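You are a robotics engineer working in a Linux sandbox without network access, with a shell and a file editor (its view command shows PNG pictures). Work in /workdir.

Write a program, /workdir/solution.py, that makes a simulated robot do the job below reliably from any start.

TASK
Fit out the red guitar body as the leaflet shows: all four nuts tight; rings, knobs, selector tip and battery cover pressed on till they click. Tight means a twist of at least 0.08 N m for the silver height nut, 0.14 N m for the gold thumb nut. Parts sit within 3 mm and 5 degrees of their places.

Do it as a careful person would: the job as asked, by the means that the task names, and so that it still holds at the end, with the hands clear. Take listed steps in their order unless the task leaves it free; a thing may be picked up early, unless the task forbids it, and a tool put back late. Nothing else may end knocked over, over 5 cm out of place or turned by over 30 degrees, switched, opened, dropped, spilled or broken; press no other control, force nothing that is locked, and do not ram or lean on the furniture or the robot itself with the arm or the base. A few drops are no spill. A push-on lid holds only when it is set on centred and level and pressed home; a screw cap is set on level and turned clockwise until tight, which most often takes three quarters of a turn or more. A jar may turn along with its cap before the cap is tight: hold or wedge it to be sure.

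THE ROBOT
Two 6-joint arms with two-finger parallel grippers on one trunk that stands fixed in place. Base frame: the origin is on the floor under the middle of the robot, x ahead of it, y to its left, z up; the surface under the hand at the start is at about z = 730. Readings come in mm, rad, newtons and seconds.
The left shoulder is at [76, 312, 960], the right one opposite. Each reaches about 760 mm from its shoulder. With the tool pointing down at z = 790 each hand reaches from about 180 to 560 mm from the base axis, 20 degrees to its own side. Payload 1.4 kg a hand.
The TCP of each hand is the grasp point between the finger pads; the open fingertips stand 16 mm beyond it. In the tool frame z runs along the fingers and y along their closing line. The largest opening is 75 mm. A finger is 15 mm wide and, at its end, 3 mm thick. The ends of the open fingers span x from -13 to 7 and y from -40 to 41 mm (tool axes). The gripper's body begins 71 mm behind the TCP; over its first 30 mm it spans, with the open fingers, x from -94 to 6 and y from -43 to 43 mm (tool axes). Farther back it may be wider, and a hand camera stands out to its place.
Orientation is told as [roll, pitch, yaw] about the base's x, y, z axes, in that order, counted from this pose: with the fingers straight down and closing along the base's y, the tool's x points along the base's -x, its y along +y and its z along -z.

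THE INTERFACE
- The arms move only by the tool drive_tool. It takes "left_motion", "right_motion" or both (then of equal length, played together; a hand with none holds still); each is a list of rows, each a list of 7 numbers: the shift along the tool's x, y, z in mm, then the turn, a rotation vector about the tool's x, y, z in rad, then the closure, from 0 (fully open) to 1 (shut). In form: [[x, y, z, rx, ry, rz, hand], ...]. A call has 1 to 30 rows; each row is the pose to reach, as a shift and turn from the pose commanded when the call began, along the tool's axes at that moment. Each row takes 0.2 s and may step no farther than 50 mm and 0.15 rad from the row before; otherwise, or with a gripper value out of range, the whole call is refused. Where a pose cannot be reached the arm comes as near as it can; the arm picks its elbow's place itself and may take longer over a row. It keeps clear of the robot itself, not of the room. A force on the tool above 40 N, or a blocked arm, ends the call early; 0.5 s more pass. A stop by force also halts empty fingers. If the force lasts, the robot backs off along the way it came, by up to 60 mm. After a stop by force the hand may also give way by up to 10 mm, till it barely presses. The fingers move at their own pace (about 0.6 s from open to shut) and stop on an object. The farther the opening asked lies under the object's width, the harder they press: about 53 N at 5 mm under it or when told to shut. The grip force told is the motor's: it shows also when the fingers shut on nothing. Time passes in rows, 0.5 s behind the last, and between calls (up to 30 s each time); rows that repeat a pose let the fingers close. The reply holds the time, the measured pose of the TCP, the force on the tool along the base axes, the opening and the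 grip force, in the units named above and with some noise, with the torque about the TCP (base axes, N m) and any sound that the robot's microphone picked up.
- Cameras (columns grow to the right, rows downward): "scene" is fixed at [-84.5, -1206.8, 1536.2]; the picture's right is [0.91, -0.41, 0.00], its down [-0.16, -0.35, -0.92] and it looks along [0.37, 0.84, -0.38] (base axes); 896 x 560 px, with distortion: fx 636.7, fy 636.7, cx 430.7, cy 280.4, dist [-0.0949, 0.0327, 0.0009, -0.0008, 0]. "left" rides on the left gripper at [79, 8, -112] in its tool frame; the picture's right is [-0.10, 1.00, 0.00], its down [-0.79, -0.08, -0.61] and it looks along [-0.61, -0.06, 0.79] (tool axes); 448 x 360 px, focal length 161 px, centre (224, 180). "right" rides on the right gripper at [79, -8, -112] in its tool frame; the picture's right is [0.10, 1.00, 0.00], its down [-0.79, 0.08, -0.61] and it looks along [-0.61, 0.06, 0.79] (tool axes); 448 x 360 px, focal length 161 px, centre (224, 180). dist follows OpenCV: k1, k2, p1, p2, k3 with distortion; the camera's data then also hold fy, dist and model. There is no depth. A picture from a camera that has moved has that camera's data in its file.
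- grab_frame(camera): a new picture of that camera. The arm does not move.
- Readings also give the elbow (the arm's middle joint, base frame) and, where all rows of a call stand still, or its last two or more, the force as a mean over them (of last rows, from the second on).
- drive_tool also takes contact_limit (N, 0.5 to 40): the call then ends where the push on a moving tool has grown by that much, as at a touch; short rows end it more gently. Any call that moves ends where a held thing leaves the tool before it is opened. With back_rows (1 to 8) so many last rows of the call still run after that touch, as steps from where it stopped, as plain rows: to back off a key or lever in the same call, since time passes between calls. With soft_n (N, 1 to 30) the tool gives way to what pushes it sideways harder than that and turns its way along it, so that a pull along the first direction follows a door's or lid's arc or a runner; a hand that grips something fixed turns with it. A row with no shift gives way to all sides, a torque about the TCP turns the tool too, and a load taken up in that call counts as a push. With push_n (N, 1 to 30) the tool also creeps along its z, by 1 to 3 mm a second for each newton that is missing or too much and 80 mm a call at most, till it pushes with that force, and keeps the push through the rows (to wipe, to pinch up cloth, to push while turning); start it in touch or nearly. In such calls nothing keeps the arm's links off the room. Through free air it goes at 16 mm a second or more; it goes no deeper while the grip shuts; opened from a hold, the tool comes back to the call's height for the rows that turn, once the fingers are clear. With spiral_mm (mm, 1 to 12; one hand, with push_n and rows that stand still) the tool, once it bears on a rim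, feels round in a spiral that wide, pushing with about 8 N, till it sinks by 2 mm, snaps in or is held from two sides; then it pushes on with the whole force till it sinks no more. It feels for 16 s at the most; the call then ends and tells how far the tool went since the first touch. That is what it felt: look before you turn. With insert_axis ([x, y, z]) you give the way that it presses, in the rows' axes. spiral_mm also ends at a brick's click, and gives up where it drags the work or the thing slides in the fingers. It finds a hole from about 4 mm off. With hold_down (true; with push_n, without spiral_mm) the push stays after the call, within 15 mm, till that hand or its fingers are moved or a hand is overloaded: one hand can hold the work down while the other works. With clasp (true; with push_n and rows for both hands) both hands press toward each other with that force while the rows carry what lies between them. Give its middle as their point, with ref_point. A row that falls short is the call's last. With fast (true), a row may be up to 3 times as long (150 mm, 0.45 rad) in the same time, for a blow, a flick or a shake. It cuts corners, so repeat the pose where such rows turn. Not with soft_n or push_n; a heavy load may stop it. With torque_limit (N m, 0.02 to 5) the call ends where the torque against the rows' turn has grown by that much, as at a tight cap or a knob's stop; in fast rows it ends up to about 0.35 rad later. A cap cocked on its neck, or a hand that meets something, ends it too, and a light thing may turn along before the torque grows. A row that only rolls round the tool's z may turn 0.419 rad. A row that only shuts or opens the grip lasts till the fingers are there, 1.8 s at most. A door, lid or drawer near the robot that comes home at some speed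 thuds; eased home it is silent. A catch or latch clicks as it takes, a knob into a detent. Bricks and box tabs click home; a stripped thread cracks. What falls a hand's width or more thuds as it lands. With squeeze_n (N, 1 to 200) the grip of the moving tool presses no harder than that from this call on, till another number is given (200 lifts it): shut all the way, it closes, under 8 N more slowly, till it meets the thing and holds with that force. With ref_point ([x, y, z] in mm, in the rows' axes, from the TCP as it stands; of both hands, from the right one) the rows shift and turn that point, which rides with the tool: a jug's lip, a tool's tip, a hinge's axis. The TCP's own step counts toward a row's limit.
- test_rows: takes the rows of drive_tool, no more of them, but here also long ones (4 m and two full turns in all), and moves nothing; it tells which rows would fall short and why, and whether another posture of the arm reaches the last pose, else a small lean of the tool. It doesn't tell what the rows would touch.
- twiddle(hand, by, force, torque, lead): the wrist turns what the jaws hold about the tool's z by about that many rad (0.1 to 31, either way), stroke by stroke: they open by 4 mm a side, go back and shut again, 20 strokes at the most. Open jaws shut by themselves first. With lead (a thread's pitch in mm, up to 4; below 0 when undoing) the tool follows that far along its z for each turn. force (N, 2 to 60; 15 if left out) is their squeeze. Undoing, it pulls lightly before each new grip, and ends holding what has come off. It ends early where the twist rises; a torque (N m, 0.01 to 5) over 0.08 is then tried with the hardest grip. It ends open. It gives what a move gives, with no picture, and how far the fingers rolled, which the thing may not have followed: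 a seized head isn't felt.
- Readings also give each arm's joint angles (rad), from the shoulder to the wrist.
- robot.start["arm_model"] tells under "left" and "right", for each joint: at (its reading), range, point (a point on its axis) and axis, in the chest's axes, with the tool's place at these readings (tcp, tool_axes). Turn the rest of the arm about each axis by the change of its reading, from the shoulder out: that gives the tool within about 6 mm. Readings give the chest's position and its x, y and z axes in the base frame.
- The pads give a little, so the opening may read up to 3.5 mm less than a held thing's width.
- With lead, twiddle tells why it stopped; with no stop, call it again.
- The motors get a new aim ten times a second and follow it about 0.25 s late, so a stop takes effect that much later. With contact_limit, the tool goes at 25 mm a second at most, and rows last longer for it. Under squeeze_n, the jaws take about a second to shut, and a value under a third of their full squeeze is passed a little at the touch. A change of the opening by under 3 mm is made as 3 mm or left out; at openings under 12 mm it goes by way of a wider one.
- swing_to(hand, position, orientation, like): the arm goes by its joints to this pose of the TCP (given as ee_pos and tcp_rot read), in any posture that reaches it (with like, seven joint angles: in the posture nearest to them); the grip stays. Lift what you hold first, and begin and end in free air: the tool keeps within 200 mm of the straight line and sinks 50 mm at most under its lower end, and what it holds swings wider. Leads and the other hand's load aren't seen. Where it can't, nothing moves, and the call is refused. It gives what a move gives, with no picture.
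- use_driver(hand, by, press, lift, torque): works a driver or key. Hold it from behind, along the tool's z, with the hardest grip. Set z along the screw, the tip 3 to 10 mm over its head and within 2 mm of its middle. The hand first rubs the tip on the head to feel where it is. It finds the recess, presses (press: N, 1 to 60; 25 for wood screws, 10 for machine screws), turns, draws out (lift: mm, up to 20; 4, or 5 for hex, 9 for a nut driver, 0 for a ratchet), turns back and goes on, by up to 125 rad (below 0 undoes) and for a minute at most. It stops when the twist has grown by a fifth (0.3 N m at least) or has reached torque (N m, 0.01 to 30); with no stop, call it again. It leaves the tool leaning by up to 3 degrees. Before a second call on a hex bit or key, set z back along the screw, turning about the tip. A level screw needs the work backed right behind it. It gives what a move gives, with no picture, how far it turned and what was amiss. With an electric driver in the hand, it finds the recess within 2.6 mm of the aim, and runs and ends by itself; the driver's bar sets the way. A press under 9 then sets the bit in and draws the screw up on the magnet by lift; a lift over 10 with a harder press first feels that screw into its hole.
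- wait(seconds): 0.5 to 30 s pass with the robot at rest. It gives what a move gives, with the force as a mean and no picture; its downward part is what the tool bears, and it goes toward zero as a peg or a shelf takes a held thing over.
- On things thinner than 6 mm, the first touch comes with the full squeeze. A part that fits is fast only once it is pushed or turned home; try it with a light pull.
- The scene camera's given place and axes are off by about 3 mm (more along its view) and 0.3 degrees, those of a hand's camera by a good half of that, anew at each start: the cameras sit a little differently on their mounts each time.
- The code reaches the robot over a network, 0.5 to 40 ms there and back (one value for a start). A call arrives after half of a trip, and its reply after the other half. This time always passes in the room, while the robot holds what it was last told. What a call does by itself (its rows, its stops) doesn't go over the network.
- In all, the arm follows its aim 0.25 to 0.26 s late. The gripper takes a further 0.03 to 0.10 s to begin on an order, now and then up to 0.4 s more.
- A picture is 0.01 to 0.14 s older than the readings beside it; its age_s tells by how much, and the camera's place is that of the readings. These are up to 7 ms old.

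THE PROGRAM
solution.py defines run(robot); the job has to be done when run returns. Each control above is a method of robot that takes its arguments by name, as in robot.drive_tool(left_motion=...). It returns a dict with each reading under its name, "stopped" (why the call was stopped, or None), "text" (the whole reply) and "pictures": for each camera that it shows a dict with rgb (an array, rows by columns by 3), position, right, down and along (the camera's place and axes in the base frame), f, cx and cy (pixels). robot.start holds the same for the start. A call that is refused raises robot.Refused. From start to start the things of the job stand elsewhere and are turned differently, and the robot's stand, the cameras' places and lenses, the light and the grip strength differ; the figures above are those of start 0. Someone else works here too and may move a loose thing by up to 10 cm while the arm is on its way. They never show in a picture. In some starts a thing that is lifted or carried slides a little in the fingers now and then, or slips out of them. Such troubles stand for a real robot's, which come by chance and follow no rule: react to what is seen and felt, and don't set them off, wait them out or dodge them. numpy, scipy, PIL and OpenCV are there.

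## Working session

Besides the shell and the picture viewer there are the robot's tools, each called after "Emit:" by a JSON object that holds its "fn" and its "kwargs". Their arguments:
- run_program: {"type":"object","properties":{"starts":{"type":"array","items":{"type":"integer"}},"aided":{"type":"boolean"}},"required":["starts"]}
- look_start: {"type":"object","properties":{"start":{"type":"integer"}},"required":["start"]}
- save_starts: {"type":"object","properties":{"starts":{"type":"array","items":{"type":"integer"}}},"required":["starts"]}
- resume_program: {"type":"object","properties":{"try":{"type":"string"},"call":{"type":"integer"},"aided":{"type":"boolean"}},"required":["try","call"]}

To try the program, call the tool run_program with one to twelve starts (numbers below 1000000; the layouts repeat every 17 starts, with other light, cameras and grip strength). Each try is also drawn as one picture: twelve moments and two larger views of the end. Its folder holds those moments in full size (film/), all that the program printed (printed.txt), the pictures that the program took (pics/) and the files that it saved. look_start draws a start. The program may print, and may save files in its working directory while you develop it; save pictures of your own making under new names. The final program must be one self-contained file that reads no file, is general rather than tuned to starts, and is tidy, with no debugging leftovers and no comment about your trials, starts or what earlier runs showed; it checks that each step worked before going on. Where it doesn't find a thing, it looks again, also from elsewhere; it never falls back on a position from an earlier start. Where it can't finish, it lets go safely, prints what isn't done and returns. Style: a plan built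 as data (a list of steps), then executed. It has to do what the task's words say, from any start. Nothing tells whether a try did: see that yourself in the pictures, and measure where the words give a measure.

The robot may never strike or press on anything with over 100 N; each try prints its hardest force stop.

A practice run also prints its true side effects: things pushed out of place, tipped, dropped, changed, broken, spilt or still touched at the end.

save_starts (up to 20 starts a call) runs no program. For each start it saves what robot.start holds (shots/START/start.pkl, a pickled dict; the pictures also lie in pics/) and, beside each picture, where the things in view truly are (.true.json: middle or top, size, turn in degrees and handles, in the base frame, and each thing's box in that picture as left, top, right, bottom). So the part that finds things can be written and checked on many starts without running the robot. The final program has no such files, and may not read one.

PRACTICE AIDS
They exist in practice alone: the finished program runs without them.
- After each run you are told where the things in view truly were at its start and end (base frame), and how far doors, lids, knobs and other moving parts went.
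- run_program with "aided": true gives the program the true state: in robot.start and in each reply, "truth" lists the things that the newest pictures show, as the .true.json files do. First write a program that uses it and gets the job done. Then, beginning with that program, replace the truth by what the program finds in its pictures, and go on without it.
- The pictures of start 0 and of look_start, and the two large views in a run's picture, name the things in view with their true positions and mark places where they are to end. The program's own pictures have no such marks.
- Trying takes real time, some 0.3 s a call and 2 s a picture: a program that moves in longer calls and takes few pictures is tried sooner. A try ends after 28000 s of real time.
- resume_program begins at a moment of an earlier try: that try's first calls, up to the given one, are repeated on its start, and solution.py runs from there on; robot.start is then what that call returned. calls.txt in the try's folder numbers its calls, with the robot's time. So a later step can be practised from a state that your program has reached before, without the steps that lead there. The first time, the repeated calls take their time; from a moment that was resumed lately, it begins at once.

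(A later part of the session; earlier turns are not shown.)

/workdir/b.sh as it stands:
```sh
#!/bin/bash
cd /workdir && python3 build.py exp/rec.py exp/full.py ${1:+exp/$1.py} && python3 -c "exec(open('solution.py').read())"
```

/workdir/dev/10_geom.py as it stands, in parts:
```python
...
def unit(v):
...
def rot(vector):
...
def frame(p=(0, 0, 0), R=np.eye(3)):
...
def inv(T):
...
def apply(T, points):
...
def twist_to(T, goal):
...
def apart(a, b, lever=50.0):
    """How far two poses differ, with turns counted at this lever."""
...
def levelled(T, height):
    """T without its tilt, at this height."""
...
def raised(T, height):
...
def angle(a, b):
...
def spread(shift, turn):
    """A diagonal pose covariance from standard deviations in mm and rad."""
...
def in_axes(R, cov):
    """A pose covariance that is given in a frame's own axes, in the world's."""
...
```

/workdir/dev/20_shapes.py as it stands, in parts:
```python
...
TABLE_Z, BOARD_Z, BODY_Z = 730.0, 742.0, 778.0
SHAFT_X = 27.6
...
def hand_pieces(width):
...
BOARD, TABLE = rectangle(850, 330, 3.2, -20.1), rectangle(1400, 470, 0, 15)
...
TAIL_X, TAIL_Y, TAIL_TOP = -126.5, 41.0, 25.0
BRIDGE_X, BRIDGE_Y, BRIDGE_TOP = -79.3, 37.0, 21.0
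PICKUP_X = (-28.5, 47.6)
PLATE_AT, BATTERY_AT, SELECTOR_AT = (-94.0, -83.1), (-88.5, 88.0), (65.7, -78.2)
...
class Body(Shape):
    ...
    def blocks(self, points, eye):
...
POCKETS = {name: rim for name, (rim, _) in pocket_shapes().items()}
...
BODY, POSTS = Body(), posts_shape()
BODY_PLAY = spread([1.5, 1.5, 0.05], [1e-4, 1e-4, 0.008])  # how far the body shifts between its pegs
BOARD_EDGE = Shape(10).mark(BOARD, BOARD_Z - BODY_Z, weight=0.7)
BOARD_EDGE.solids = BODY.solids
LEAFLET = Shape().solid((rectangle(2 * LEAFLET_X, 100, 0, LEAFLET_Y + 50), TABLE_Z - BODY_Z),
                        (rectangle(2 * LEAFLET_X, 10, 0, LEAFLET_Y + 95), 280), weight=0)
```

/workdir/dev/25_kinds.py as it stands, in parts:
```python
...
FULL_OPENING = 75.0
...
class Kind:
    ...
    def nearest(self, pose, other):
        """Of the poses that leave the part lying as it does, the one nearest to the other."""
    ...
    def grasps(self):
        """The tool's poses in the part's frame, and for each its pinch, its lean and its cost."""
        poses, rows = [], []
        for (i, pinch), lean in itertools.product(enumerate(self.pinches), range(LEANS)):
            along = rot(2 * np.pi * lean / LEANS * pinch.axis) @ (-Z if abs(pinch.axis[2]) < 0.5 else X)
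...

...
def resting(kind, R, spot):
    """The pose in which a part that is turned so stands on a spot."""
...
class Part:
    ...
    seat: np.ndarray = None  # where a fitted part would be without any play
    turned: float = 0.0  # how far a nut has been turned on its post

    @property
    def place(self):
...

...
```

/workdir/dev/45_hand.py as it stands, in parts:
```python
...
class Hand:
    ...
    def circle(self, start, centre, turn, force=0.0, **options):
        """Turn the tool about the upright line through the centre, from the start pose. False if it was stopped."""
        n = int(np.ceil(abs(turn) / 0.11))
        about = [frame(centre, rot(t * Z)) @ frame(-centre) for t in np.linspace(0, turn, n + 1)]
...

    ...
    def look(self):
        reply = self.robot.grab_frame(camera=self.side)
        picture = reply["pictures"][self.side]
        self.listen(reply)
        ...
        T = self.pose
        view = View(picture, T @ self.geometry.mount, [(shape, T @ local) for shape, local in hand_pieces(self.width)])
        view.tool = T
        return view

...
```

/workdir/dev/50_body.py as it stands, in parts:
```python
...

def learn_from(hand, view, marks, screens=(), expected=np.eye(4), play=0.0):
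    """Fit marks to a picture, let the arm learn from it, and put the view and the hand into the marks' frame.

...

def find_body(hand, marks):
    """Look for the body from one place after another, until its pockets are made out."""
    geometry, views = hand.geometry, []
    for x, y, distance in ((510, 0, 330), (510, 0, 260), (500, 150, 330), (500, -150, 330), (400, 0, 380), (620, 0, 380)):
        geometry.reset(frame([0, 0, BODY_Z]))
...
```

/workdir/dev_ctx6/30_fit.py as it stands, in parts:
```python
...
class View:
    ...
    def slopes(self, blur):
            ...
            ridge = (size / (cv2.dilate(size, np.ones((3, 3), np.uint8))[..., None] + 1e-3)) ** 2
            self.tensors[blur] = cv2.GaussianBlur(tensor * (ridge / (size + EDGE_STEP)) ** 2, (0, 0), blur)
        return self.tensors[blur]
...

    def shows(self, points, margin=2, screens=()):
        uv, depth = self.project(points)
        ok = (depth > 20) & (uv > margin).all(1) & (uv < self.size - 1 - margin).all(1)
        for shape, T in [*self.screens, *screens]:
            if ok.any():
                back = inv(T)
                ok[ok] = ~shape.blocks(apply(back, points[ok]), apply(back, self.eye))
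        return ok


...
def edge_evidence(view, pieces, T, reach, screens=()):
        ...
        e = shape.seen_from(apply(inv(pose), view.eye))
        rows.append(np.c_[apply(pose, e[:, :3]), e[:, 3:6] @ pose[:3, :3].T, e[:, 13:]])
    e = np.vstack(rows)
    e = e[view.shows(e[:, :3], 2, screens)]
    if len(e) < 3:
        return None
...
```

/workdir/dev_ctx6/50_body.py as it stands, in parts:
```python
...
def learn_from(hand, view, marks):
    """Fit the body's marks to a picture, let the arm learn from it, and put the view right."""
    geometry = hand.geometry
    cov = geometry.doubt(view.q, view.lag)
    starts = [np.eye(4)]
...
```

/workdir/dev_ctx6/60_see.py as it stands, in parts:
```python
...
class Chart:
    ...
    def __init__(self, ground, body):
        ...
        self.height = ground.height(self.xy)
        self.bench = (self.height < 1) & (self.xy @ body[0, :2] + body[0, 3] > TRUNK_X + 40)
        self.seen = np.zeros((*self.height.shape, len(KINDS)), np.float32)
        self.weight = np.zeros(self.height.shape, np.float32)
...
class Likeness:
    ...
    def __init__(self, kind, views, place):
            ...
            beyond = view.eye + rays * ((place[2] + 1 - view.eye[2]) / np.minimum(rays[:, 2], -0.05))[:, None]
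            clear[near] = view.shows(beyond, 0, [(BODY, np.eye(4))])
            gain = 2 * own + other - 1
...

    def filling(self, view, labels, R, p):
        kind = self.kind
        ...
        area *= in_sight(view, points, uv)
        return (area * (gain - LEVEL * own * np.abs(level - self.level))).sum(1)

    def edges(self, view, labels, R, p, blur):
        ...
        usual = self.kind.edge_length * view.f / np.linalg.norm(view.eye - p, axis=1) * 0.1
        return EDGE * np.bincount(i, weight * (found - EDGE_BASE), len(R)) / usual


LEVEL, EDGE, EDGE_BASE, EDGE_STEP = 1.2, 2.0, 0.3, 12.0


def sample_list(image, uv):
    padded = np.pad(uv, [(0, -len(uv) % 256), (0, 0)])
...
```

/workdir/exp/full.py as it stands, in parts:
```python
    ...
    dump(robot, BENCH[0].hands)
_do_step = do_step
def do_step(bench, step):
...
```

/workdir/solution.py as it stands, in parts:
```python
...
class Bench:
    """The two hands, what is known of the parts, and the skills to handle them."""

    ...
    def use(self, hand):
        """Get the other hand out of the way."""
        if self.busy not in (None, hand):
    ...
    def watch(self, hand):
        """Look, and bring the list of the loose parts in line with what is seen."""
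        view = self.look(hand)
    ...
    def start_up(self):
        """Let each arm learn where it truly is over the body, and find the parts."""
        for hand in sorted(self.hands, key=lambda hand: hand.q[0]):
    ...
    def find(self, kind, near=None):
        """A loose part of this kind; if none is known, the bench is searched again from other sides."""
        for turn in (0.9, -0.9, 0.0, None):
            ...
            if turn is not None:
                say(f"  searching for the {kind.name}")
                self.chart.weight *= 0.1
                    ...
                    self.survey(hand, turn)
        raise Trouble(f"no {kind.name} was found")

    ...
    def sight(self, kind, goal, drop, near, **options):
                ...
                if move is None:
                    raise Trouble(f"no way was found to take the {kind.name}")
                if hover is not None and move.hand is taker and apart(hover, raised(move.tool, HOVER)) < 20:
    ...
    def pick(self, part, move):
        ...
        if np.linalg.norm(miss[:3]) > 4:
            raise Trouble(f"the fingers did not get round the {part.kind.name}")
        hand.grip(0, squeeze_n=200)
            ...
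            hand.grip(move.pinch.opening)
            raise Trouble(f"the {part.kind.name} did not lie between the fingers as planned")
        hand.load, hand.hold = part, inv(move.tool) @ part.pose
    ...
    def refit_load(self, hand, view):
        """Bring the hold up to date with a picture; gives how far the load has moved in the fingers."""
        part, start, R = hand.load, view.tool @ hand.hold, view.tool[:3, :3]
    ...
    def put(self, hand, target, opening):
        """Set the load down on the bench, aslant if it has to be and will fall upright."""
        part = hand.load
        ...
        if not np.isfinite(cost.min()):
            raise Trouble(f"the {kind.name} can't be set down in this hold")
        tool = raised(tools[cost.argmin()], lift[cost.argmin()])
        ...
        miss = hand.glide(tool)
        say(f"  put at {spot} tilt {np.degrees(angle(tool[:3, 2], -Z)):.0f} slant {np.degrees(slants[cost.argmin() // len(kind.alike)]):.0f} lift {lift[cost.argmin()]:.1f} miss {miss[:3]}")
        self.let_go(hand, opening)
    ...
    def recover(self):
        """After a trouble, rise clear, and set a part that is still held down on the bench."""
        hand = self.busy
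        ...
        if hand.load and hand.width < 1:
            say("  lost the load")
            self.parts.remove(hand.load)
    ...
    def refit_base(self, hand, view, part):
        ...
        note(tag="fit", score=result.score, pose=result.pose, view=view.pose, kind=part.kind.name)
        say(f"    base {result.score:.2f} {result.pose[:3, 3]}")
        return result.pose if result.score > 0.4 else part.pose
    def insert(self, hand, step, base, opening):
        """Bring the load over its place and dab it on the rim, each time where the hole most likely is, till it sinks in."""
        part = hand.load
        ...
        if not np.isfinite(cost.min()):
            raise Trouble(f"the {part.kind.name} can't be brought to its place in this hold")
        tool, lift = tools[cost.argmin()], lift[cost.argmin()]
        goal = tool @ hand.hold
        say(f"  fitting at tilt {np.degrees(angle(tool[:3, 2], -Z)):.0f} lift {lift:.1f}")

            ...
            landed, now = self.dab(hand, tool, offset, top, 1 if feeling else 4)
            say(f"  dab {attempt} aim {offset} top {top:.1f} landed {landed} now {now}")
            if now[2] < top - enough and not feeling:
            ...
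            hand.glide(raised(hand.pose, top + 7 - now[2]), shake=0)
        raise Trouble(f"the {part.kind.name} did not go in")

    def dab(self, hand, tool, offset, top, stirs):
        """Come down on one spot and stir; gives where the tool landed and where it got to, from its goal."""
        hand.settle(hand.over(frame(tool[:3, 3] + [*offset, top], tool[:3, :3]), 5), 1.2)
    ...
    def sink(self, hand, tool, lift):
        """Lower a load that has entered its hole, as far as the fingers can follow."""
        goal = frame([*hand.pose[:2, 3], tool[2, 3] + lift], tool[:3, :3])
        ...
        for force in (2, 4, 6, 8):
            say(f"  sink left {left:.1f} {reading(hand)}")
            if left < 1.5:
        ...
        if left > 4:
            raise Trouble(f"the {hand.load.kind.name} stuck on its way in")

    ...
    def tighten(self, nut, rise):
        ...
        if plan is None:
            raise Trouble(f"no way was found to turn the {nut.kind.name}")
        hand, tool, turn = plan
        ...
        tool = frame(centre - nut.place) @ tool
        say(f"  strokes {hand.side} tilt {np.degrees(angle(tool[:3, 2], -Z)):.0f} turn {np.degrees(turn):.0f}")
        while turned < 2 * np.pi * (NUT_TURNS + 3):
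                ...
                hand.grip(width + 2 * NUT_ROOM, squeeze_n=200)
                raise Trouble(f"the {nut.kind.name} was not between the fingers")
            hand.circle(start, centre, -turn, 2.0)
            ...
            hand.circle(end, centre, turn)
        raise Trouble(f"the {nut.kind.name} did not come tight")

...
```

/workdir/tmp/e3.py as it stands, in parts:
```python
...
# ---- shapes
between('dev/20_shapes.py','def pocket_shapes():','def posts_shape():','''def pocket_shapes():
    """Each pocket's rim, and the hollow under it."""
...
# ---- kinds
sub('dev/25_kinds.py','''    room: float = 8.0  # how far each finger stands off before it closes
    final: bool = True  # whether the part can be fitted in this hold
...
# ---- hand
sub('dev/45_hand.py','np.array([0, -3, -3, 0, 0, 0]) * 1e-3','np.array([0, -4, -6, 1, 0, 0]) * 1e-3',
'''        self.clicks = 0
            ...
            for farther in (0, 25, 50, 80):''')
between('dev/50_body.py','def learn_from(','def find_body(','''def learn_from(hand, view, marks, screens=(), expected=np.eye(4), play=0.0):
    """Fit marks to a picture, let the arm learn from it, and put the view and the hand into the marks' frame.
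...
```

```bash
cd /workdir && cat > tmp/e1.py <<'EOF'
from sub import *
sub('dev/30_fit.py',
'''    def shows(self, points, margin=2, screens=()):
        uv, depth = self.project(points)
        ok = (depth > 20) & (uv > margin).all(1) & (uv < self.size - 1 - margin).all(1)
        for shape, T in [*self.screens, *screens]:
            if ok.any():
                back = inv(T)
                ok[ok] = ~shape.blocks(apply(back, points[ok]), apply(back, self.eye))
        return ok
''','''    def shows(self, points, margin=2, screens=(), owners=None):
        """Which points are in the picture and not behind a screen, other than the shape that they belong to."""
        uv, depth = self.project(points)
        ok = (depth > 20) & (uv > margin).all(1) & (uv < self.size - 1 - margin).all(1)
        for shape, T in [*self.screens, *screens]:
            ask, back = ok & np.not_equal(owners, shape), inv(T)
            if ask.any():
                ok[ask] = ~shape.blocks(apply(back, points[ask]), apply(back, self.eye))
        return ok
''',
'''    rows = []
    for shape, local in pieces:''','''    rows, owners = [], []
    for shape, local in pieces:''',
'''e[:, 13:]])
    e = np.vstack(rows)
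    e = e[view.shows(e[:, :3], 2, screens)]''','''e[:, 13:]])
        owners += [shape] * len(e)
    e = np.vstack(rows)
    e = e[view.shows(e[:, :3], 2, screens, np.array(owners, object))]''')
sub('dev/20_shapes.py','BOARD_EDGE.solids = BODY.solids\n','',
'''280), weight=0)
''','''280), weight=0)
FIXTURES = [(BODY, np.eye(4)), (LEAFLET, np.eye(4))]
''')
sub('dev/45_hand.py',
'''        view = View(picture, T @ self.geometry.mount, [(shape, T @ local) for shape, local in hand_pieces(self.width)])
''','''        pieces = hand_pieces(self.width) + ([(self.load.kind.shape, self.hold)] if self.load else [])
        view = View(picture, T @ self.geometry.mount, [(shape, T @ local) for shape, local in pieces])
''',
"n = int(np.ceil(abs(turn) / 0.11))","n = int(abs(turn) / 0.11) + 1")
sub('dev/50_body.py','def learn_from(hand, view, marks, screens=(), ','def learn_from(hand, view, marks, screens=FIXTURES, ',
'    geometry, views = hand.geometry, []\n','    geometry = hand.geometry\n')
sub('dev/60_see.py',
'''        self.bench = (self.height < 1) & (self.xy @ body[0, :2] + body[0, 3] > TRUNK_X + 40)
''','''        on_table = ((self.xy > TABLE.min(0)) & (self.xy < TABLE.max(0))).all(2)
        self.bench = on_table & (self.height < 1) & (self.xy @ body[0, :2] + body[0, 3] > TRUNK_X + 40)
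''',
"view.shows(beyond, 0, [(BODY, np.eye(4))])","view.shows(beyond, 0, FIXTURES[:1], kind.shape)",
'''    def filling(self, view''','''    def of(self, pose):
        return self(pose[None, :3, :3], pose[None, :3, 3], 0.5)[0]

    def filling(self, view''',
'''

LEVEL, EDGE, EDGE_BASE, EDGE_STEP = 1.2, 2.0, 0.3, 12.0
''','',
"(gain - LEVEL * own","(gain - 1.2 * own","return EDGE * np.bincount(i, weight * (found - EDGE_BASE)","return 2 * np.bincount(i, weight * (found - 0.3)")
sub('dev/30_fit.py','(size + EDGE_STEP)','(size + 12)')
EOF
./r.sh tmp/e1.py
cat > dev/70_act.py <<'EOF'


# ---------------------------------------------------------------- handling the parts

HOVER = 42.0  # how far over a grasp the hand takes its last look
NUT_TURNS = 6  # from the first thread to the stop
NUT_SQUEEZE = 45
SIDE_VIEWS = ((-30, 0, 230, 0.3, 0.9, 0), (-60, 0, 210, 0.1, 1.5, 0.3), (0, -30, 210, 0.6, 0.4, -0.3),
              (-40, 0, 200, 0, -0.5, 0.3), (-30, 0, 220, 0.4, -1.4, -0.1), (-60, -20, 190, 0.7, -0.3, 0.1))
SURVEY = ((0, -190), (220, -140), (430, -140), (430, 90), (240, 90), (60, 140))  # mirrored for the left hand


class Bench:
    """The two hands, what is known of the parts, and the skills to handle them."""

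    def __init__(self, robot):
        self.hands = [Hand(robot, side) for side in ("left", "right")]
        self.parts, self.busy, self.chart, self.bare = [], None, None, Ground([])
        self.body_marks = {name: (shape, np.eye(4)) for name, shape in {**POCKETS, "posts": POSTS}.items()}
        self.fixed_marks = [(BOARD_EDGE, np.eye(4)), *self.body_marks.values()]
        self.shift = np.eye(4)  # how far the body has moved between its pegs
        self.trying, self.failed = None, []  # tool poses

    @property
    def clicks(self):
        return sum(hand.clicks for hand in self.hands)

    def ground(self, *without):
        return Ground([part for part in self.parts if part not in without], self.failed)

    def use(self, hand):
        """Get the other hand out of the way."""
        if self.busy not in (None, hand):
            self.busy.travel(PARKED, 0)
        self.busy = hand

    # Looking

    def screens(self):
        return FIXTURES + [(part.kind.shape, part.pose) for part in self.parts if part.fitted]

    def look(self, hand):
        """A picture that puts the hand into the frame of the board."""
        view = hand.look()
        learn_from(hand, view, self.fixed_marks, self.screens())
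        return view

    def look_at_body(self, hand):
        """A picture that puts the hand into the frame of the body."""
        view = hand.look()
        found = learn_from(hand, view, list(self.body_marks.values()), self.screens(), self.shift, BODY_PLAY)
        if found is not None:
            self.shift = levelled(found, 0)
        return view

    def watch(self, hand):
        """Look, and bring the list of the loose parts in line with what is seen."""
        view = self.look(hand)
        self.chart.add(view, self.screens())
        earlier, self.parts = self.parts, [part for part in self.parts if part.fitted]
        for kind in KINDS:
            taken = [part.place for part in self.parts if part.kind is kind]
            for spot in self.chart.spots(kind, taken, kind.count - len(taken)):
                same = [part for part in earlier if part.kind is kind and part not in self.parts
                        and np.linalg.norm((part.place - spot)[:2]) < 14 + 0.3 * kind.radius]
                part = same[0] if same else Part(kind, resting(kind, np.eye(3), spot))
                distance = np.linalg.norm(view.eye - spot)
                if distance < min(0.75 * part.seen_at, 330) and view.shows(spot[None] + 7 * Z, 12)[0]:
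                    part.pose, part.seen_at = locate(kind, [view], self.bare, spot, False)[1], distance
                self.parts.append(part)
        return view

    def face(self, hand, target, distance, *angles, floor=SAFE_Z):
        """Turn a hand's camera on a spot; False if the arm can't."""
        goal = hand.reachable_gaze(np.array(target, float), distance, *angles, floor=floor)
        if goal is not None:
            self.use(hand)
            hand.opening = FULL_OPENING
            hand.travel(goal, 4)
        return goal is not None

    def watch_spot(self, hand, *how, **options):
        return self.watch(hand) if self.face(hand, *how, **options) else None

    def survey(self, hand, turn=0.0):
        for x, y in SURVEY:
            self.watch_spot(hand, (-hand.chain.mirror * x, y, BOARD_Z - BODY_Z), 240, 0.1, turn)

    def start_up(self):
        """Let each arm learn where it truly is over the body, and find the parts."""
        for hand in sorted(self.hands, key=lambda hand: hand.q[0]):
            hand.travel(PARKED, 0)
        for hand in self.hands:
            self.use(hand)
            hand.relax()
            hand.geometry.fit_mount([hand.robot.start["pictures"][hand.side]], FULL_OPENING)
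            find_body(hand, self.fixed_marks)
            hand.ground, self.chart = self.bare, self.chart or Chart(self.bare, hand.geometry.body)
            for x, y, *how in SIDE_VIEWS:
                self.watch_spot(hand, (x, y, 0), *how)
            self.survey(hand)
        del self.fixed_marks[1:]

    def nearest_hand(self, place):
        return min(self.hands, key=lambda hand: np.linalg.norm(place - hand.shoulder) - 60 * (hand is self.busy))

    def find(self, kind, near=None):
        """A loose part of this kind; if none is known, the bench is searched again from other sides."""
        for turn in (0.9, -0.9, 0.0, None):
            loose = [part for part in self.parts if part.kind is kind and not part.fitted]
            if loose:
                return loose[0] if near is None else min(loose, key=lambda part: np.linalg.norm(part.place - near))
            if turn is not None:
                say(f"  searching for the {kind.name}")
                self.chart.weight *= 0.1
                for hand in sorted(self.hands, key=lambda hand: hand is not self.busy):
                    self.watch_spot(hand, (-40, 0, 0), 220, 0.1, turn)
                    self.survey(hand, turn)
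        raise Trouble(f"no {kind.name} was found")

    def examine(self, part, views, ground):
        """Find a loose part's pose in these views; False unless they all show it there."""
        kind = part.kind
        part.pose = locate(kind, views, ground, part.place)[1]
        likeness = np.array([Likeness(kind, [view], part.place).of(part.pose) for view in views])
        edges = np.array([fit([view], kind.shape, part.pose, spread(0.5, 0.01), (2,)).score for view in views])
        shown = ((likeness > max(0.15, 0.3 * likeness.max())) | (edges > 0.5)).all() and likeness.max() > 0.15
        part.seen_at = 0 if shown else 200
        say(f"  seen {likeness.round(2).tolist()} {edges.round(2).tolist()} {part.place} T{np.degrees(angle(part.pose[:3, 2], Z)):.0f} {against_truth(self.busy, part)}")
        return shown

    # Taking and setting down

    def sight(self, step, goal, near, move_cost):
        """Look at a loose part from aside and from over it; gives the part and the move that takes it."""
        kind, hand, blocked = step.kind, None, 0
        for turn in (0.8, -0.8, 0.0) * 3:
            part = self.find(kind, near)
            hand, near, move = hand or self.nearest_hand(part.place), part.place, None
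            views = [self.watch_spot(hand, near, 175, 0.0, turn, floor=near[2] + 45)]
            if views[0] is None:
                self.chart.forget(kind, near, kind.radius + 20)
                self.parts.remove(part)
            while part in self.parts and len(views) < 5:
                ground, planned = self.ground(part), part.pose
                if not self.examine(part, views[-3:], ground):
                    break
                pose = kind.nearest(part.pose, planned)
                if move and apart(pose, planned, 25) < 2.5:
                    part.pose, move.tool = pose, pose @ inv(planned) @ move.tool
                    return part, move
                earlier, move = move, plan_move(self.hands, ground, part, step, goal, hand, move_cost)
                if move is None:
                    blocked += 1
                    if blocked % 2 == 0:
                        near = self.slide(part)
                    break
                if move.hand is not hand:
                    hand = move.hand
                    break
                if earlier and apart(earlier.tool, move.tool) < 20:
                    return part, move
                hand.travel(raised(move.tool, HOVER), 3)
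                views.append(self.watch(hand))
            else:
                hand = None
        raise Trouble(f"no way was found to take the {kind.name}")

    def touch(self, hand, tool, look):
        """Set shut fingers on a thing."""
        self.use(hand)
        hand.opening, self.trying = 0.0, tool
        hand.travel(raised(tool, HOVER), 3)
        look(hand)
        hand.settle(raised(tool, 10), 1.5)
        hand.glide(tool)

    def slide(self, part):
        """Draw a part that can't be taken where it lies over the bench; gives where it should be then."""
        ground = self.ground(part)
        shift = plan_slide(self.hands, ground, part)
        if shift is None:
            raise Trouble(f"there is no room to take the {part.kind.name}")
        _, hand, tool = plan_touch(self.hands, ground, top_of(part), shift)
        say(f"  slide by {shift} {hand.side} tilt {np.degrees(angle(tool[:3, 2], -Z)):.0f}")
        self.touch(hand, tool, self.look)
        for share in np.linspace(0, 1, int(np.linalg.norm(shift) / 40) + 2):
            miss = hand.glide(frame(share * shift) @ tool, 4 * (0.5 * unit(share * shift) - Z), shake=0)
            say(f"    miss {miss[:3]} {reading(hand)}")
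        hand.rise(HOVER)
        self.chart.forget(part.kind, part.place, part.kind.radius + 25)
        self.parts.remove(part)
        self.watch_spot(hand, part.place + shift, 230)
        return part.place + shift

    def pick(self, part, move):
        hand, self.trying = move.hand, move.tool
        hand.opening = self.ground(part).opening(hand.geometry, move.tool, move.width)
        hand.settle(raised(move.tool, 18), 1.5)
        miss = hand.glide(move.tool)
        if np.linalg.norm(miss[:3]) > 2:
            miss = hand.glide(move.tool, shake=1.4)
        say(f"  {hand.side} tilt {np.degrees(angle(move.tool[:3, 2], -Z)):.0f} final {move.final} opening {hand.opening:.0f} miss {miss[:3]}")
        if np.linalg.norm(miss[:3]) > 4:
            raise Trouble(f"the fingers did not get round the {part.kind.name}")
        hand.grip(0, squeeze_n=200)
        say(f"  width {hand.width} of {move.width}")
        if not -3.6 < hand.width - move.width < 2.5 or hand.width < 1:
            raise Trouble(f"the {part.kind.name} did not lie between the fingers as planned")
        hand.load, hand.hold = part, inv(move.tool) @ part.pose
        hand.hold[::2, 3] = (inv(hand.pose) @ part.pose)[::2, 3]
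        self.chart.forget(part.kind, part.place, part.kind.radius + 25)
        hand.rise(35)
        self.trying = None
        self.refit_load(hand, self.look(hand))

    def refit_load(self, hand, view):
        """Bring the hold up to date with a picture; gives how far the load has moved in the fingers."""
        part, start, R = hand.load, view.tool @ hand.hold, view.tool[:3, :3]
        sight = unit(start[:3, 3] - view.eye)
        cov = in_axes(R, spread([1.2, 0.5, 1.2], [0.01, 0.02, 0.015]))
        cov[:3, :3] -= 0.9 * np.outer(cov[:3, :3] @ sight, cov[:3, :3] @ sight) / (sight @ cov[:3, :3] @ sight)
        result = fit([view], part.kind.shape, start, cov, (4, 3, 2))
        likeness, steps = Likeness(part.kind, [view], start[:3, 3]), RANDOM.normal(size=(300, 2))
        slid = evolve(likeness, Rotation.from_rotvec(steps[:, :1] * 0.15 * R[:, 1]).as_matrix() @ start[:3, :3],
                      start[:3, 3] + steps[:, 1:] * 4 * Z, 1.5 * Z, 0.06 * R[:, 1], (1.2, 1.2, 0.5, 0.5, 0.5), along=True)
        other = fit([view], part.kind.shape, slid, cov, (2, 2))
        gain = likeness.of(other.pose) - likeness.of(result.pose)
        if gain > 0.15 and other.score > result.score + 0.08:
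            result = other
        moved = apart(start, result.pose, part.kind.radius)
        note(tag="load", twist=twist_to(hand.hold, inv(view.tool) @ result.pose), score=result.score, pose=result.pose, view=view.pose, kind=part.kind.name)
        if result.score > 0.3:
            hand.hold = inv(view.tool) @ result.pose
        part.pose = view.tool @ hand.hold
        say(f"    load {result.score:.2f} value {likeness.of(result.pose):.2f} gain {gain:.2f} moved {moved:.1f} {against_truth(hand, part)}")
        return moved

    def put(self, hand, target):
        """Set the load down on the bench, aslant if it has to be and will fall upright."""
        part = hand.load
        kind, ground = part.kind, self.ground(part)
        spot = np.r_[target[:2, 3], ground.height(target[:2, 3])]
        slants = np.linspace(-1, 1, 17) * kind.topple * (target[2, 2] > 0.9)
        turns = [target @ alike @ frame(R=rot(slant * hand.hold[1, :3])) for slant in slants for alike in kind.alike]
        tools = np.array([resting(kind, T[:3, :3], spot) for T in turns]) @ inv(hand.hold)
        cost, lift = pose_costs(hand, ground, tools, hand.width, 4, spare=0.02)
        cost += 5 * np.abs(slants).repeat(len(kind.alike))
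        if not np.isfinite(cost.min()):
            raise Trouble(f"the {kind.name} can't be set down in this hold")
        tool = raised(tools[cost.argmin()], lift[cost.argmin()])
        hand.travel(raised(tool, 25), 1)
        hand.settle(raised(tool, 12), 2.5)
        miss = hand.glide(tool)
        say(f"  put at {spot} tilt {np.degrees(angle(tool[:3, 2], -Z)):.0f} slant {np.degrees(slants[cost.argmin() // len(kind.alike)]):.0f} lift {lift[cost.argmin()]:.1f} miss {miss[:3]}")
        self.let_go(hand)
        self.parts.remove(part)
        hand.rise(HOVER)
        hand.grip(FULL_OPENING)
        self.watch(hand)
        return spot

    def let_go(self, hand):
        part, hand.load = hand.load, None
        for opening in (hand.width + 5, self.ground(part).opening(hand.geometry, hand.pose, hand.width + 1)):
            hand.grip(opening)

    def fetch(self, step, goal):
        """Take a part in a hold in which it can be fitted, setting it down between holds if need be; gives the hand."""
        near = None
        for moves in range(7):
            part, move = self.sight(step, goal, near, MOVE_COST * (1 + moves))
            self.pick(part, move)
            if move.final:
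                return move.hand
            near = self.put(move.hand, move.target)
        raise Trouble(f"no good hold of the {step.kind.name} was found")

    def recover(self):
        """After a trouble, rise clear, and set a part that is still held down on the bench."""
        hand = self.busy
        hand.relax()
        if hand.load and hand.width < 1:
            say("  lost the load")
            self.parts.remove(hand.load)
            hand.load = None
        elif self.trying is not None:
            self.failed.append(self.trying)
        place, self.trying = hand.pose[:3, 3], None
        if hand.load is None and hand.opening == 0:
            hand.grip(hand.width + 2 * LEAST_ROOM, squeeze_n=200)
        with contextlib.suppress(Trouble):
            hand.rise(max(-hand.headroom(hand.pose), 5))
        if hand.load is None:
            self.watch_spot(hand, [*place[:2], BOARD_Z - BODY_Z], 230)
            return
        self.refit_load(hand, self.look(hand))
        targets = self.ground(hand.load).rests(hand.load.kind, hand.geometry.body)
        for target in sorted(targets, key=lambda T: np.linalg.norm(T[:3, 3] - place) - 300 * T[2, 2]):
            with contextlib.suppress(Trouble):
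                if hand.load:
                    self.put(hand, target)

    # Fitting

    def refit_base(self, hand, view, part):
        cov = spread([1.0, 1.0, 0.3], [0.003, 0.003, 0.02]) + hand.geometry.doubt(hand.q, hand.lag, part.place)
        result = fit([view], part.kind.shape, part.pose, cov, (3, 2, 2), screens=self.screens())
        note(tag="fit", score=result.score, pose=result.pose, view=view.pose, kind=part.kind.name)
        say(f"    base {result.score:.2f} {result.pose[:3, 3]}")
        return result.pose if result.score > 0.4 else part.pose

    def insert(self, hand, step, base):
        """Bring the load over its place and dab it on the rim, each time where the hole most likely is, till it sinks in."""
        part = hand.load
        tools = step.goal(base) @ part.kind.alike @ inv(hand.hold)
        cost, lift = pose_costs(hand, self.ground(part), tools, hand.width, step.drop + 1, spare=0.02)
        if not np.isfinite(cost.min()):
            raise Trouble(f"the {part.kind.name} can't be brought to its place in this hold")
        tool, lift = tools[cost.argmin()], lift[cost.argmin()]
        goal, self.trying = tool @ hand.hold, tool
        say(f"  fitting at tilt {np.degrees(angle(tool[:3, 2], -Z)):.0f} lift {lift:.1f}")

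        def aim():
            view = self.look_at_body(hand)
            moved = self.refit_load(hand, view)
            shift = self.refit_base(hand, view, base) @ inv(base.pose) if base else np.eye(4)
            return frame(apply(shift, goal[:3, 3]), levelled(shift, 0)[:3, :3] @ goal[:3, :3]) @ inv(hand.hold), moved

        top, enough = step.entry, min(0.6 * step.entry, 5.0)
        hand.travel(raised(tool, top + 22), 3)
        hand.settle(raised(aim()[0], top + 9), 2)
        grid = np.stack(np.meshgrid(*[np.arange(-5, 5.1, 0.25)] * 2), -1)
        far = (grid ** 2).sum(-1)
        belief = fresh = np.exp(-far / (2 * 1.1 ** 2)) + 0.05 * np.exp(-far / (2 * 2.5 ** 2))
        for attempt in range(24):
            tool, moved = aim()
            belief = fresh if moved > 2.5 else belief
            feeling = attempt == 0 and step.entry < 6
            offset = 4.5 * unit(tool[:2, 1]) if feeling else grid.reshape(-1, 2)[cv2.GaussianBlur(belief, (0, 0), 3).argmax()]
            landed, now = self.dab(hand, tool, offset, top, 1 if feeling else 4)
            say(f"  dab {attempt} aim {offset} top {top:.1f} landed {landed} now {now}")
            if now[2] < top - enough and np.linalg.norm(now[:2]) < 7 and not feeling:
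                return self.sink(hand, tool, lift)
            belief = belief * (1 - 0.6 * np.exp(-(((grid - landed[:2]) ** 2).sum(-1) / 1.2 ** 2) ** 2))
            top = now[2] if feeling else max(top, min(now[2], top + 2))
            hand.glide(raised(hand.pose, top + 7 - now[2]), shake=0)
        raise Trouble(f"the {part.kind.name} did not go in")

    def dab(self, hand, tool, offset, top, stirs):
        """Come down on one spot and stir; gives where the tool landed and where it got to, from its goal."""
        hand.settle(hand.over(frame(tool[:3, 3] + [*offset, top], tool[:3, :3]), 5), 1.2)
        hand.dip(hand.pose[2, 3] - tool[2, 3] - top + 2.5)
        landed = now = twist_to(tool, hand.pose)[:3]
        for _ in range(stirs):
            before = now[2]
            hand.wiggle()
            now = twist_to(tool, hand.pose)[:3]
            if now[2] < top - 6 or before - now[2] < 0.7:
                break
        return landed, now

    def sink(self, hand, tool, lift):
        """Lower a load that has entered its hole, as far as the fingers can follow."""
        goal = frame([*hand.pose[:2, 3], tool[2, 3] + lift], tool[:3, :3])
        left = hand.glide(raised(goal, -1.5))[2] - 1.5 if hand.pose[2, 3] > goal[2, 3] + 2 else 0
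        for force in (2, 4, 6, 8):
            say(f"  sink left {left:.1f} {reading(hand)}")
            if left < 1.5:
                break
            hand.wiggle(force, 4)
            left = hand.pose[2, 3] - goal[2, 3]
        if left > 4:
            raise Trouble(f"the {hand.load.kind.name} stuck on its way in")

    def press_home(self, hand, point=None):
        """Press harder and harder till there is a click."""
        clicks = self.clicks
        for force in range(12, 49, 6):
            if hand.press(force, point) > 33 or self.clicks > clicks:
                break

    def place(self, step):
        """Fetch a part, put it in its place, press it on if it is to click, and let go; gives the part."""
        base = next((part for part in self.parts if part.fitted and part.kind is step.on), None)
        hand = self.fetch(step, step.goal(base))
        part, clicks = hand.load, self.clicks
        try:
            self.insert(hand, step, base)
            if step.clicks and self.clicks == clicks:
                self.press_home(hand)
        except Trouble:
            if not step.clicks or self.clicks == clicks:
                raise
        self.let_go(hand)
        part.pose, part.seat, part.fitted, self.trying = step.goal(base), frame(step.seat), True, None
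        part.clicked = self.clicks > clicks
        hand.rise(HOVER)
        return part

    def inspect(self, part, home):
        """Where a part truly sits that should be at home, from one view or, in doubt, from more; None if it is not there."""
        hand, kind, views = self.busy, part.kind, []
        cov = spread([0.8, 0.8, 4], [0.05, 0.05, 0.02])
        for turn in (None, 1.2, -1.2):
            if turn is None or self.face(hand, home[:3, 3], 150, 0.2, turn):
                views.append(self.look_at_body(hand))
                fits = [fit(views, kind.shape, raised(home, high), cov, (3, 2, 2), home, self.screens())
                        for high in (0, 3, 7, 12)]
                best = max(fits, key=lambda result: result.score - 0.015 * apart(result.pose, home, 20))
                note(tag="fit", score=best.score, pose=best.pose, view=views[-1].pose, kind=kind.name)
                say(f"  inspect {best.score:.2f} n {best.amount:.0f} like {Likeness(kind, views, home[:3, 3]).of(best.pose):.2f} off {twist_to(home, best.pose) * [1, 1, 1, 57, 57, 57]} {truth_only(hand, part)}")
                if best.score > 0.4 and sits(best.pose, home):
                    break
        return best.pose if best.score > 0.4 or Likeness(kind, views, home[:3, 3]).of(best.pose) > 0 else None

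    def poke(self, part, side, to_click):
        """Press on a part's top, toward this side, with shut fingers."""
        point = top_of(part, side)
        _, hand, tool = plan_touch(self.hands, self.ground(part), point)
        if hand is None:
            return
        say(f"  poke at {point} {hand.side} tilt {np.degrees(angle(tool[:3, 2], -Z)):.0f}")
        clicks = self.clicks
        self.touch(hand, tool, self.look_at_body)
        if to_click:
            self.press_home(hand, apply(inv(tool), point))
        else:
            hand.wiggle(5, 2)
        part.clicked |= self.clicks > clicks
        hand.rise(HOVER)
        hand.grip(40)

    def make_sure(self, part, step):
        """See that a part sits in its place and has clicked if it should; if not, help it down, or give it up as loose."""
        home = part.pose
        for side in (0 * X, X, -X, None):
            pose = self.inspect(part, home)
            if part.clicked or pose is not None and sits(pose, home) and not step.clicks:
                seen = pose is not None and sits(pose, home) and step.covers
                part.pose = levelled(pose, home[2, 3]) if seen else home
                if step.covers:
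                    self.body_marks[step.covers] = (part.kind.shape, part.pose)
                return
            if pose is None or side is None:
                break
            uphill = unit(-pose[:3, 2] * [1, 1, 0] + 0.05 * side) * (pose[2, 2] < 0.997 or side.any())
            part.pose = pose
            try:
                self.poke(part, 0.6 * part.kind.radius * uphill, step.clicks)
            finally:
                part.pose = home
        self.parts.remove(part)
        raise Trouble(f"the {part.kind.name} did not come to sit in its place")

    def tighten(self, nut, step):
        """Screw a nut down, stroke by stroke, till its twist stops the hand twice running."""
        plan = plan_stroke(self.hands, self.ground(nut), nut)
        if plan is None:
            raise Trouble(f"no way was found to turn the {nut.kind.name}")
        hand, tool, turn = plan
        centre, width, whole, stops = nut.seat[:3, 3], nut.kind.pinches[0].width, 2 * np.pi * NUT_TURNS, 0
        self.use(hand)
        hand.opening, self.trying = width + 2 * NUT_ROOM, tool
        hand.travel(raised(tool, HOVER), 3)
        say(f"  strokes {hand.side} tilt {np.degrees(angle(tool[:3, 2], -Z)):.0f} turn {np.degrees(turn):.0f}")
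        for stroke in range(int(1.5 * whole / turn) + 6):
            if stroke == 0 or stops:
                self.look_at_body(hand)
            start = raised(tool, step.thread * max(0, 1 - (nut.turned + turn / 2) / whole))
            hand.settle(raised(start, 12), 2.5)
            miss = hand.glide(start)
            hand.grip(0, squeeze_n=NUT_SQUEEZE)
            if abs(hand.width - width + 1) > 2.6:
                raise Trouble(f"the {nut.kind.name} was not between the fingers")
            before = hand.pose
            through = hand.circle(start, centre, -turn, 2.0, torque_limit=step.twist + 0.08)
            swung = hand.pose @ inv(before)
            made = (1 - np.arctan2(swung[1, 0], swung[0, 0])) % (2 * np.pi) - 1
            nut.turned += made
            stops = 0 if through else stops + 1 if made < 0.35 else 1
            say(f"    turned {nut.turned / 2 / np.pi:.2f} made {made:.2f} stops {stops} miss {miss[:3]} w {hand.width} {last_stroke()} {truth_only(hand, nut)}")
            hand.grip(width + 2 * NUT_ROOM, squeeze_n=200)
            end = frame(centre, rot(-made * Z)) @ frame(-centre) @ raised(start, 18)
            hand.glide(end, shake=0, step=8)
            if stops >= (2 if nut.turned > 0.975 * whole else 5):
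                hand.rise(HOVER - 18)
                nut.pose, self.trying = nut.seat, None
                pose = self.inspect(nut, nut.seat)
                if pose is None or pose[2, 3] < centre[2] + 2.5:
                    return
                raise Trouble(f"the {nut.kind.name} stuck before it was down")
            hand.circle(end, centre, made)
        raise Trouble(f"the {nut.kind.name} did not come tight")


def sits(pose, home):
    miss = twist_to(home, pose)
    return np.linalg.norm(miss[:3]) < 2.5 and np.linalg.norm(miss[3:]) < 0.08
EOF
cat > dev/80_job.py <<'EOF'


# ---------------------------------------------------------------- the job


@dataclass(eq=False)
class Step:
    """One part of the leaflet, and how it goes on."""
    number: int  # of the leaflet's picture
    kind: Kind
    seat: tuple  # the part's middle when it is home
    entry: float  # how far over its seat, or its first thread, it meets the rim
    drop: float = 0.0  # how far over its seat it may be let go
    thread: float = 0.0  # how far it is screwed down
    twist: float = 0.0  # and with how many N m at least
    clicks: bool = False
    on: Kind = None  # the fitted part that it goes onto and is lined up with
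    covers: str = None  # the pocket that it hides

    def goal(self, base=None):
        """Where the part goes in; on a base, it follows that one's play."""
        pose = frame(np.add(self.seat, self.thread * Z))
        return pose if base is None else base.pose @ inv(base.seat) @ pose


PLAN = [
    Step(2, HEIGHT_NUT, (BRIDGE_X, BRIDGE_Y, 6), 14.5, drop=2, thread=5, twist=0.08),
    Step(2, HEIGHT_NUT, (BRIDGE_X, -BRIDGE_Y, 6), 14.5, drop=2, thread=5, twist=0.08),
    Step(2, TAILPIECE, (TAIL_X, 0, 9), 22.5, drop=6),
    Step(3, BRIDGE, (BRIDGE_X, 0, 15), 11.5, drop=4),
    Step(3, THUMB_NUT, (TAIL_X, TAIL_Y, 22), 3.2, thread=6, twist=0.14),
    Step(3, THUMB_NUT, (TAIL_X, -TAIL_Y, 22), 3.2, thread=6, twist=0.14),
    Step(4, SILVER_PICKUP, (PICKUP_X[0], 0, -1), 14, drop=6, covers="silver pickup"),
    Step(4, BLACK_PICKUP, (PICKUP_X[1], 0, -1), 14, drop=6, covers="black pickup"),
    Step(5, RING, (PICKUP_X[0], 0, 4), 11.6, clicks=True, on=SILVER_PICKUP),
    Step(5, RING, (PICKUP_X[1], 0, 4), 11.6, clicks=True, on=BLACK_PICKUP),
    Step(6, BATTERY, (*BATTERY_AT, -14), 22.5, drop=16),
    Step(6, SELECTOR, (*SELECTOR_AT, 5), 16, drop=5, covers="selector"),
    Step(6, PLATE, (*PLATE_AT, 2), 14.5, drop=5, covers="plate"),
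    Step(7, COVER, (*BATTERY_AT, 5), 4, clicks=True, covers="battery"),
    Step(7, TIP, (*SELECTOR_AT, 23.5), 11.5, clicks=True, on=SELECTOR),
    Step(7, KNOB, (PLATE_AT[0] + SHAFT_X, PLATE_AT[1], 15), 12, clicks=True, on=PLATE),
    Step(7, KNOB, (PLATE_AT[0] - SHAFT_X, PLATE_AT[1], 15), 12, clicks=True, on=PLATE),
]
TRIES = 5


def do_step(bench, step):
    """Carry one step out, with new tries after troubles."""
    part = None
    for tries_left in reversed(range(TRIES)):
        try:
            if part not in bench.parts:
                part = bench.place(step)
            if not part.turned:
                bench.make_sure(part, step)
            if step.thread:
                bench.tighten(part, step)
            return
        except Trouble as trouble:
            say(f"  TROUBLE {trouble} | {last_stop()}")
            with contextlib.suppress(Trouble):
                bench.recover()
            if not tries_left:
                raise Trouble(f"at step {step.number} of the leaflet, {trouble}") from trouble


def run(robot):
    bench, left = Bench(robot), list(PLAN)
    try:
        bench.start_up()
        say(known_parts(bench))
        while left:
            do_step(bench, left[0])
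            del left[0]
    except Trouble as trouble:
        print(f"Stopped: {trouble}.")
    for hand in sorted(bench.hands, key=lambda hand: hand is not bench.busy):
        with contextlib.suppress(Trouble):
            hand.travel(PARKED)
    print("Not done: " + ", ".join(step.kind.name for step in left) if left else "The guitar is fitted out.")
EOF
cat > tmp/e2.py <<'EOF'
from sub import *
sub('dev/25_kinds.py','''    turned: float = 0.0  # how far a nut has been turned on its post
''','''    turned: float = 0.0  # how far a nut has been turned on its post
    clicked: bool = False
''')
between('exp/full.py','_do_step = do_step',None,'''def last_stroke():
    e = [e for e in LOG if e['call'] == 'drive_tool'][-1]; r = e['reply']; side = 'left' if 'left_motion' in e['args'] else 'right'
    return 'Tz %s %s' % (r[side + '_wrist_torque'][2], (r['stopped'] or '')[:60])
def last_stop():
    for e in LOG[::-1][:12]:
        if e['call'] == 'drive_tool' and (e['reply']['stopped'] or 'out of reach' in e['reply']['text']): return extra(e['reply']['text'])
    return ''
FAILED = []
_do_step = do_step
def do_step(bench, step):
    robot = bench.hands[0].robot
    say(f"{step.kind.name} t {robot.t:.0f} call {robot.n} real {time.time() - T0:.0f} cpu {time.process_time():.0f}")
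    if step.on in FAILED: return
    try: return _do_step(bench, step)
    except Trouble as error: say(f'  FAILED {error}'); print('FAILED', step.kind.name)
    except Exception:
        say('  BUG ' + traceback.format_exc()[-700:]); print('BUG', step.kind.name)
        with contextlib.suppress(Trouble): bench.recover()
    FAILED.append(step.kind)
''')
EOF
./r.sh tmp/e2.py; ./b.sh; cat tmp/t3.py; cat lib.py | head -40; tail -2 tmp/net3.log
```

```text
import sys; sys.path.insert(0,'/workdir')
from label4 import *
GO=[(s.kind,s.seat[0],s.seat[1],s.seat[2]+s.thread,s.drop) for s in PLAN]
def layout(L):
    st=pickle.load(open(f'shots/{L}/start.pkl','rb')); rb=SimpleNamespace(start=st); hands=[Hand(rb,s) for s in ('left','right')]
    body=body_of(L)@inv(SHIFT)
    for h in hands: h.geometry.reset(body)
    seen={}; import json
    for c in ['scene','left','right']:
        for t in json.load(open(f'shots/{L}/pics/000_{c}.true.json'))['things']:
            if t['name'] in NAMES: seen[canon(POSES,key(L,t))]=t
    parts=[Part(NAMES[t['name']],true_pose(t,L)[0]) for t in seen.values()]
    for k,T in POSES.items():
        if k[0]==L and k not in seen and sum(p.kind is NAMES[k[1]] for p in parts)<COUNT[NAMES[k[1]]]: parts.append(Part(NAMES[k[1]],frame(apply(SHIFT@inv(body_of(L)),k[2:5]),T[:3,:3])))
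    for p in parts:
        if abs(p.pose[2,2])>.998: p.pose=resting(p.kind,turn_onto(p.pose[:3,2],Z*np.sign(p.pose[2,2]))@p.pose[:3,:3],np.r_[p.place[:2],-36 if p.place[2]+p.kind.bottom>-42 else -48])
    return hands,parts,body
if __name__=='__main__':
  for L in map(int,sys.argv[1:]):
    hands,parts,body=layout(L); out=[]; t=time.time(); total=0
    for kind,x,y,z,drop in GO:
        c=[p for p in parts if p.kind is kind and not p.fitted]
        if not c: out.append('(no %s)'%kind.name); continue
        p=c[0]; goal=frame([x,y,z]); txt=''; at=apply(body,p.place).round().astype(int); T0=np.degrees(angle(p.pose[:3,2],Z))
        for n in range(6):
            m=plan_move(hands,Ground([q for q in parts if q is not p]),p,goal,drop)
            if m is None: txt+=' NONE%s T%d'%(at,T0); break
            txt+=' %s%d'%(m.hand.side[0],np.degrees(angle(m.tool[:3,2],-Z))); total+=1
            if m.final: break
            p.pose=m.target
        else: txt+=' LOOP'
        p.pose=goal; p.fitted=True
        if kind in (HEIGHT_NUT,THUMB_NUT):
            p.pose=raised(goal,-5 if kind is HEIGHT_NUT else -6); s=plan_stroke(hands,Ground([q for q in parts if q is not p]),p)
            txt+=' NOSTROKE' if s is None else ' [%s%d/%d]'%(s[0].side[0],np.degrees(angle(s[1][:3,2],-Z)),np.degrees(s[2]))
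        out.append(kind.name.split()[-1][:3]+txt)
    print('L%d'%L,CEN[L],'%d moves %.0fs:'%(total,time.time()-t),';'.join(out),flush=True)
import build,pickle,inspect,time,glob,sys
exec(compile(build.source(),'<lib>','exec'))
from tools import montage
from scipy.spatial import cKDTree
np.set_printoptions(suppress=True,precision=2,linewidth=200)
def campose(pic): return frame(pic['position'],rot(rotvec(np.c_[pic['right'],pic['down'],pic['along']])))
def defaults(f): return {k:v.default for k,v in inspect.signature(f).parameters.items() if isinstance(v.default,float)}
def aspieces(p): return [(p,np.eye(4))] if isinstance(p,Shape) else p
def refine(make,params,groups,its=4,sd=2.,reach=2,verbose=True,fixed=()):
    "groups: dicts views,pose,cov,prior,screens,arg"
    P=dict(params); keys=[k for k in P if k not in fixed]
    for it in range(its):
        A=np.eye(len(keys))/sd**2; b=np.array([(params[k]-P[k]) for k in keys])/sd**2; sc=[]; cache={}
        for g in groups:
            arg=g.get('arg',())
            if arg not in cache:
                base=aspieces(make(*arg,**P)); pts=lambda pc:np.vstack([apply(T,s.edges[:,:3]) for s,T in pc]); p0=pts(base); D=[]
                for k in keys:
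                    p1=pts(aspieces(make(*arg,**{**P,k:P[k]+.01}))); d=(p1[cKDTree(p1).query(p0)[1]]-p0)/.01; d[np.linalg.norm(d,axis=1)>6]=0; D.append(d)
                cache[arg]=(base,cKDTree(p0),np.stack(D,-1))
            base,tree,D=cache[arg]
            r=fit(g['views'],base,g['pose'],g['cov'],(3,2),g['prior'],g.get('screens',())); g['pose']=r.pose; g['score']=r.score; sc.append(r.score)
            ev=[e for e in (edge_evidence(v,base,r.pose,reach,g.get('screens',())) for v in g['views']) if e is not None]
            if not ev or r.score<g.get('least',.15): continue
            pt,sl,w,off,st=(np.concatenate(x) for x in zip(*ev))
            J=np.einsum('ni,nik->nk',sl[:,:3]@r.pose[:3,:3],D[tree.query(apply(inv(r.pose),pt))[1]])
            m=st*np.exp(-.5*(off/(.5*reach))**2); sh=m/(m.sum(1,keepdims=True)+.1); W=w*sh.sum(1); y=w*(sh*off).sum(1)
            S=np.linalg.inv(g['cov']); App=sl.T@(sl*W[:,None])+S; Apk=sl.T@(J*W[:,None]); bp=sl.T@y+S@twist_to(r.pose,g['prior'])
            K=np.linalg.solve(App,Apk); A+=J.T@(J*W[:,None])-Apk.T@K; b+=J.T@y-K.T@bp
        d=np.linalg.solve(A,b)
        for k,x in zip(keys,d): P[k]+=float(x)
    if verbose: print('score %.3f'%np.mean(sc),', '.join('%s=%.1f'%(k,P[k]) for k in keys),'| last step %.2f'%np.abs(d).max())
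    return P
def draw(view,pieces,T,im=None,s=3,col=(0,255,0),screens=()):
    if im is None: im=cv2.resize(view.rgb[...,::-1],None,fx=s,fy=s,interpolation=cv2.INTER_CUBIC)
    for sh,L in aspieces(pieces):
        e=sh.seen_from(apply(inv(T@L),view.eye)); p=apply(T@L,e[:,:3]); p=p[view.shows(p,2,screens)]
        for u in (view.project(p)[0]+.5)*s-.5: cv2.circle(im,(int(u[0]*16),int(u[1]*16)),10,col,-1,cv2.LINE_AA,4)
    return im
def cut(im,view,p,r,s=3,out=None):
10000 870s loss 0.1737 up 0.115 [0.99 0.66 0.51 0.66 0.52 0.67 0.85 0.77 0.83 0.58 0.57 0.   0.68 0.69]
15000 1318s loss 0.1825 up 0.152 [0.98 0.72 0.54 0.74 0.58 0.68 0.78 0.77 0.84 0.58 0.59 0.   0.69 0.78]
```

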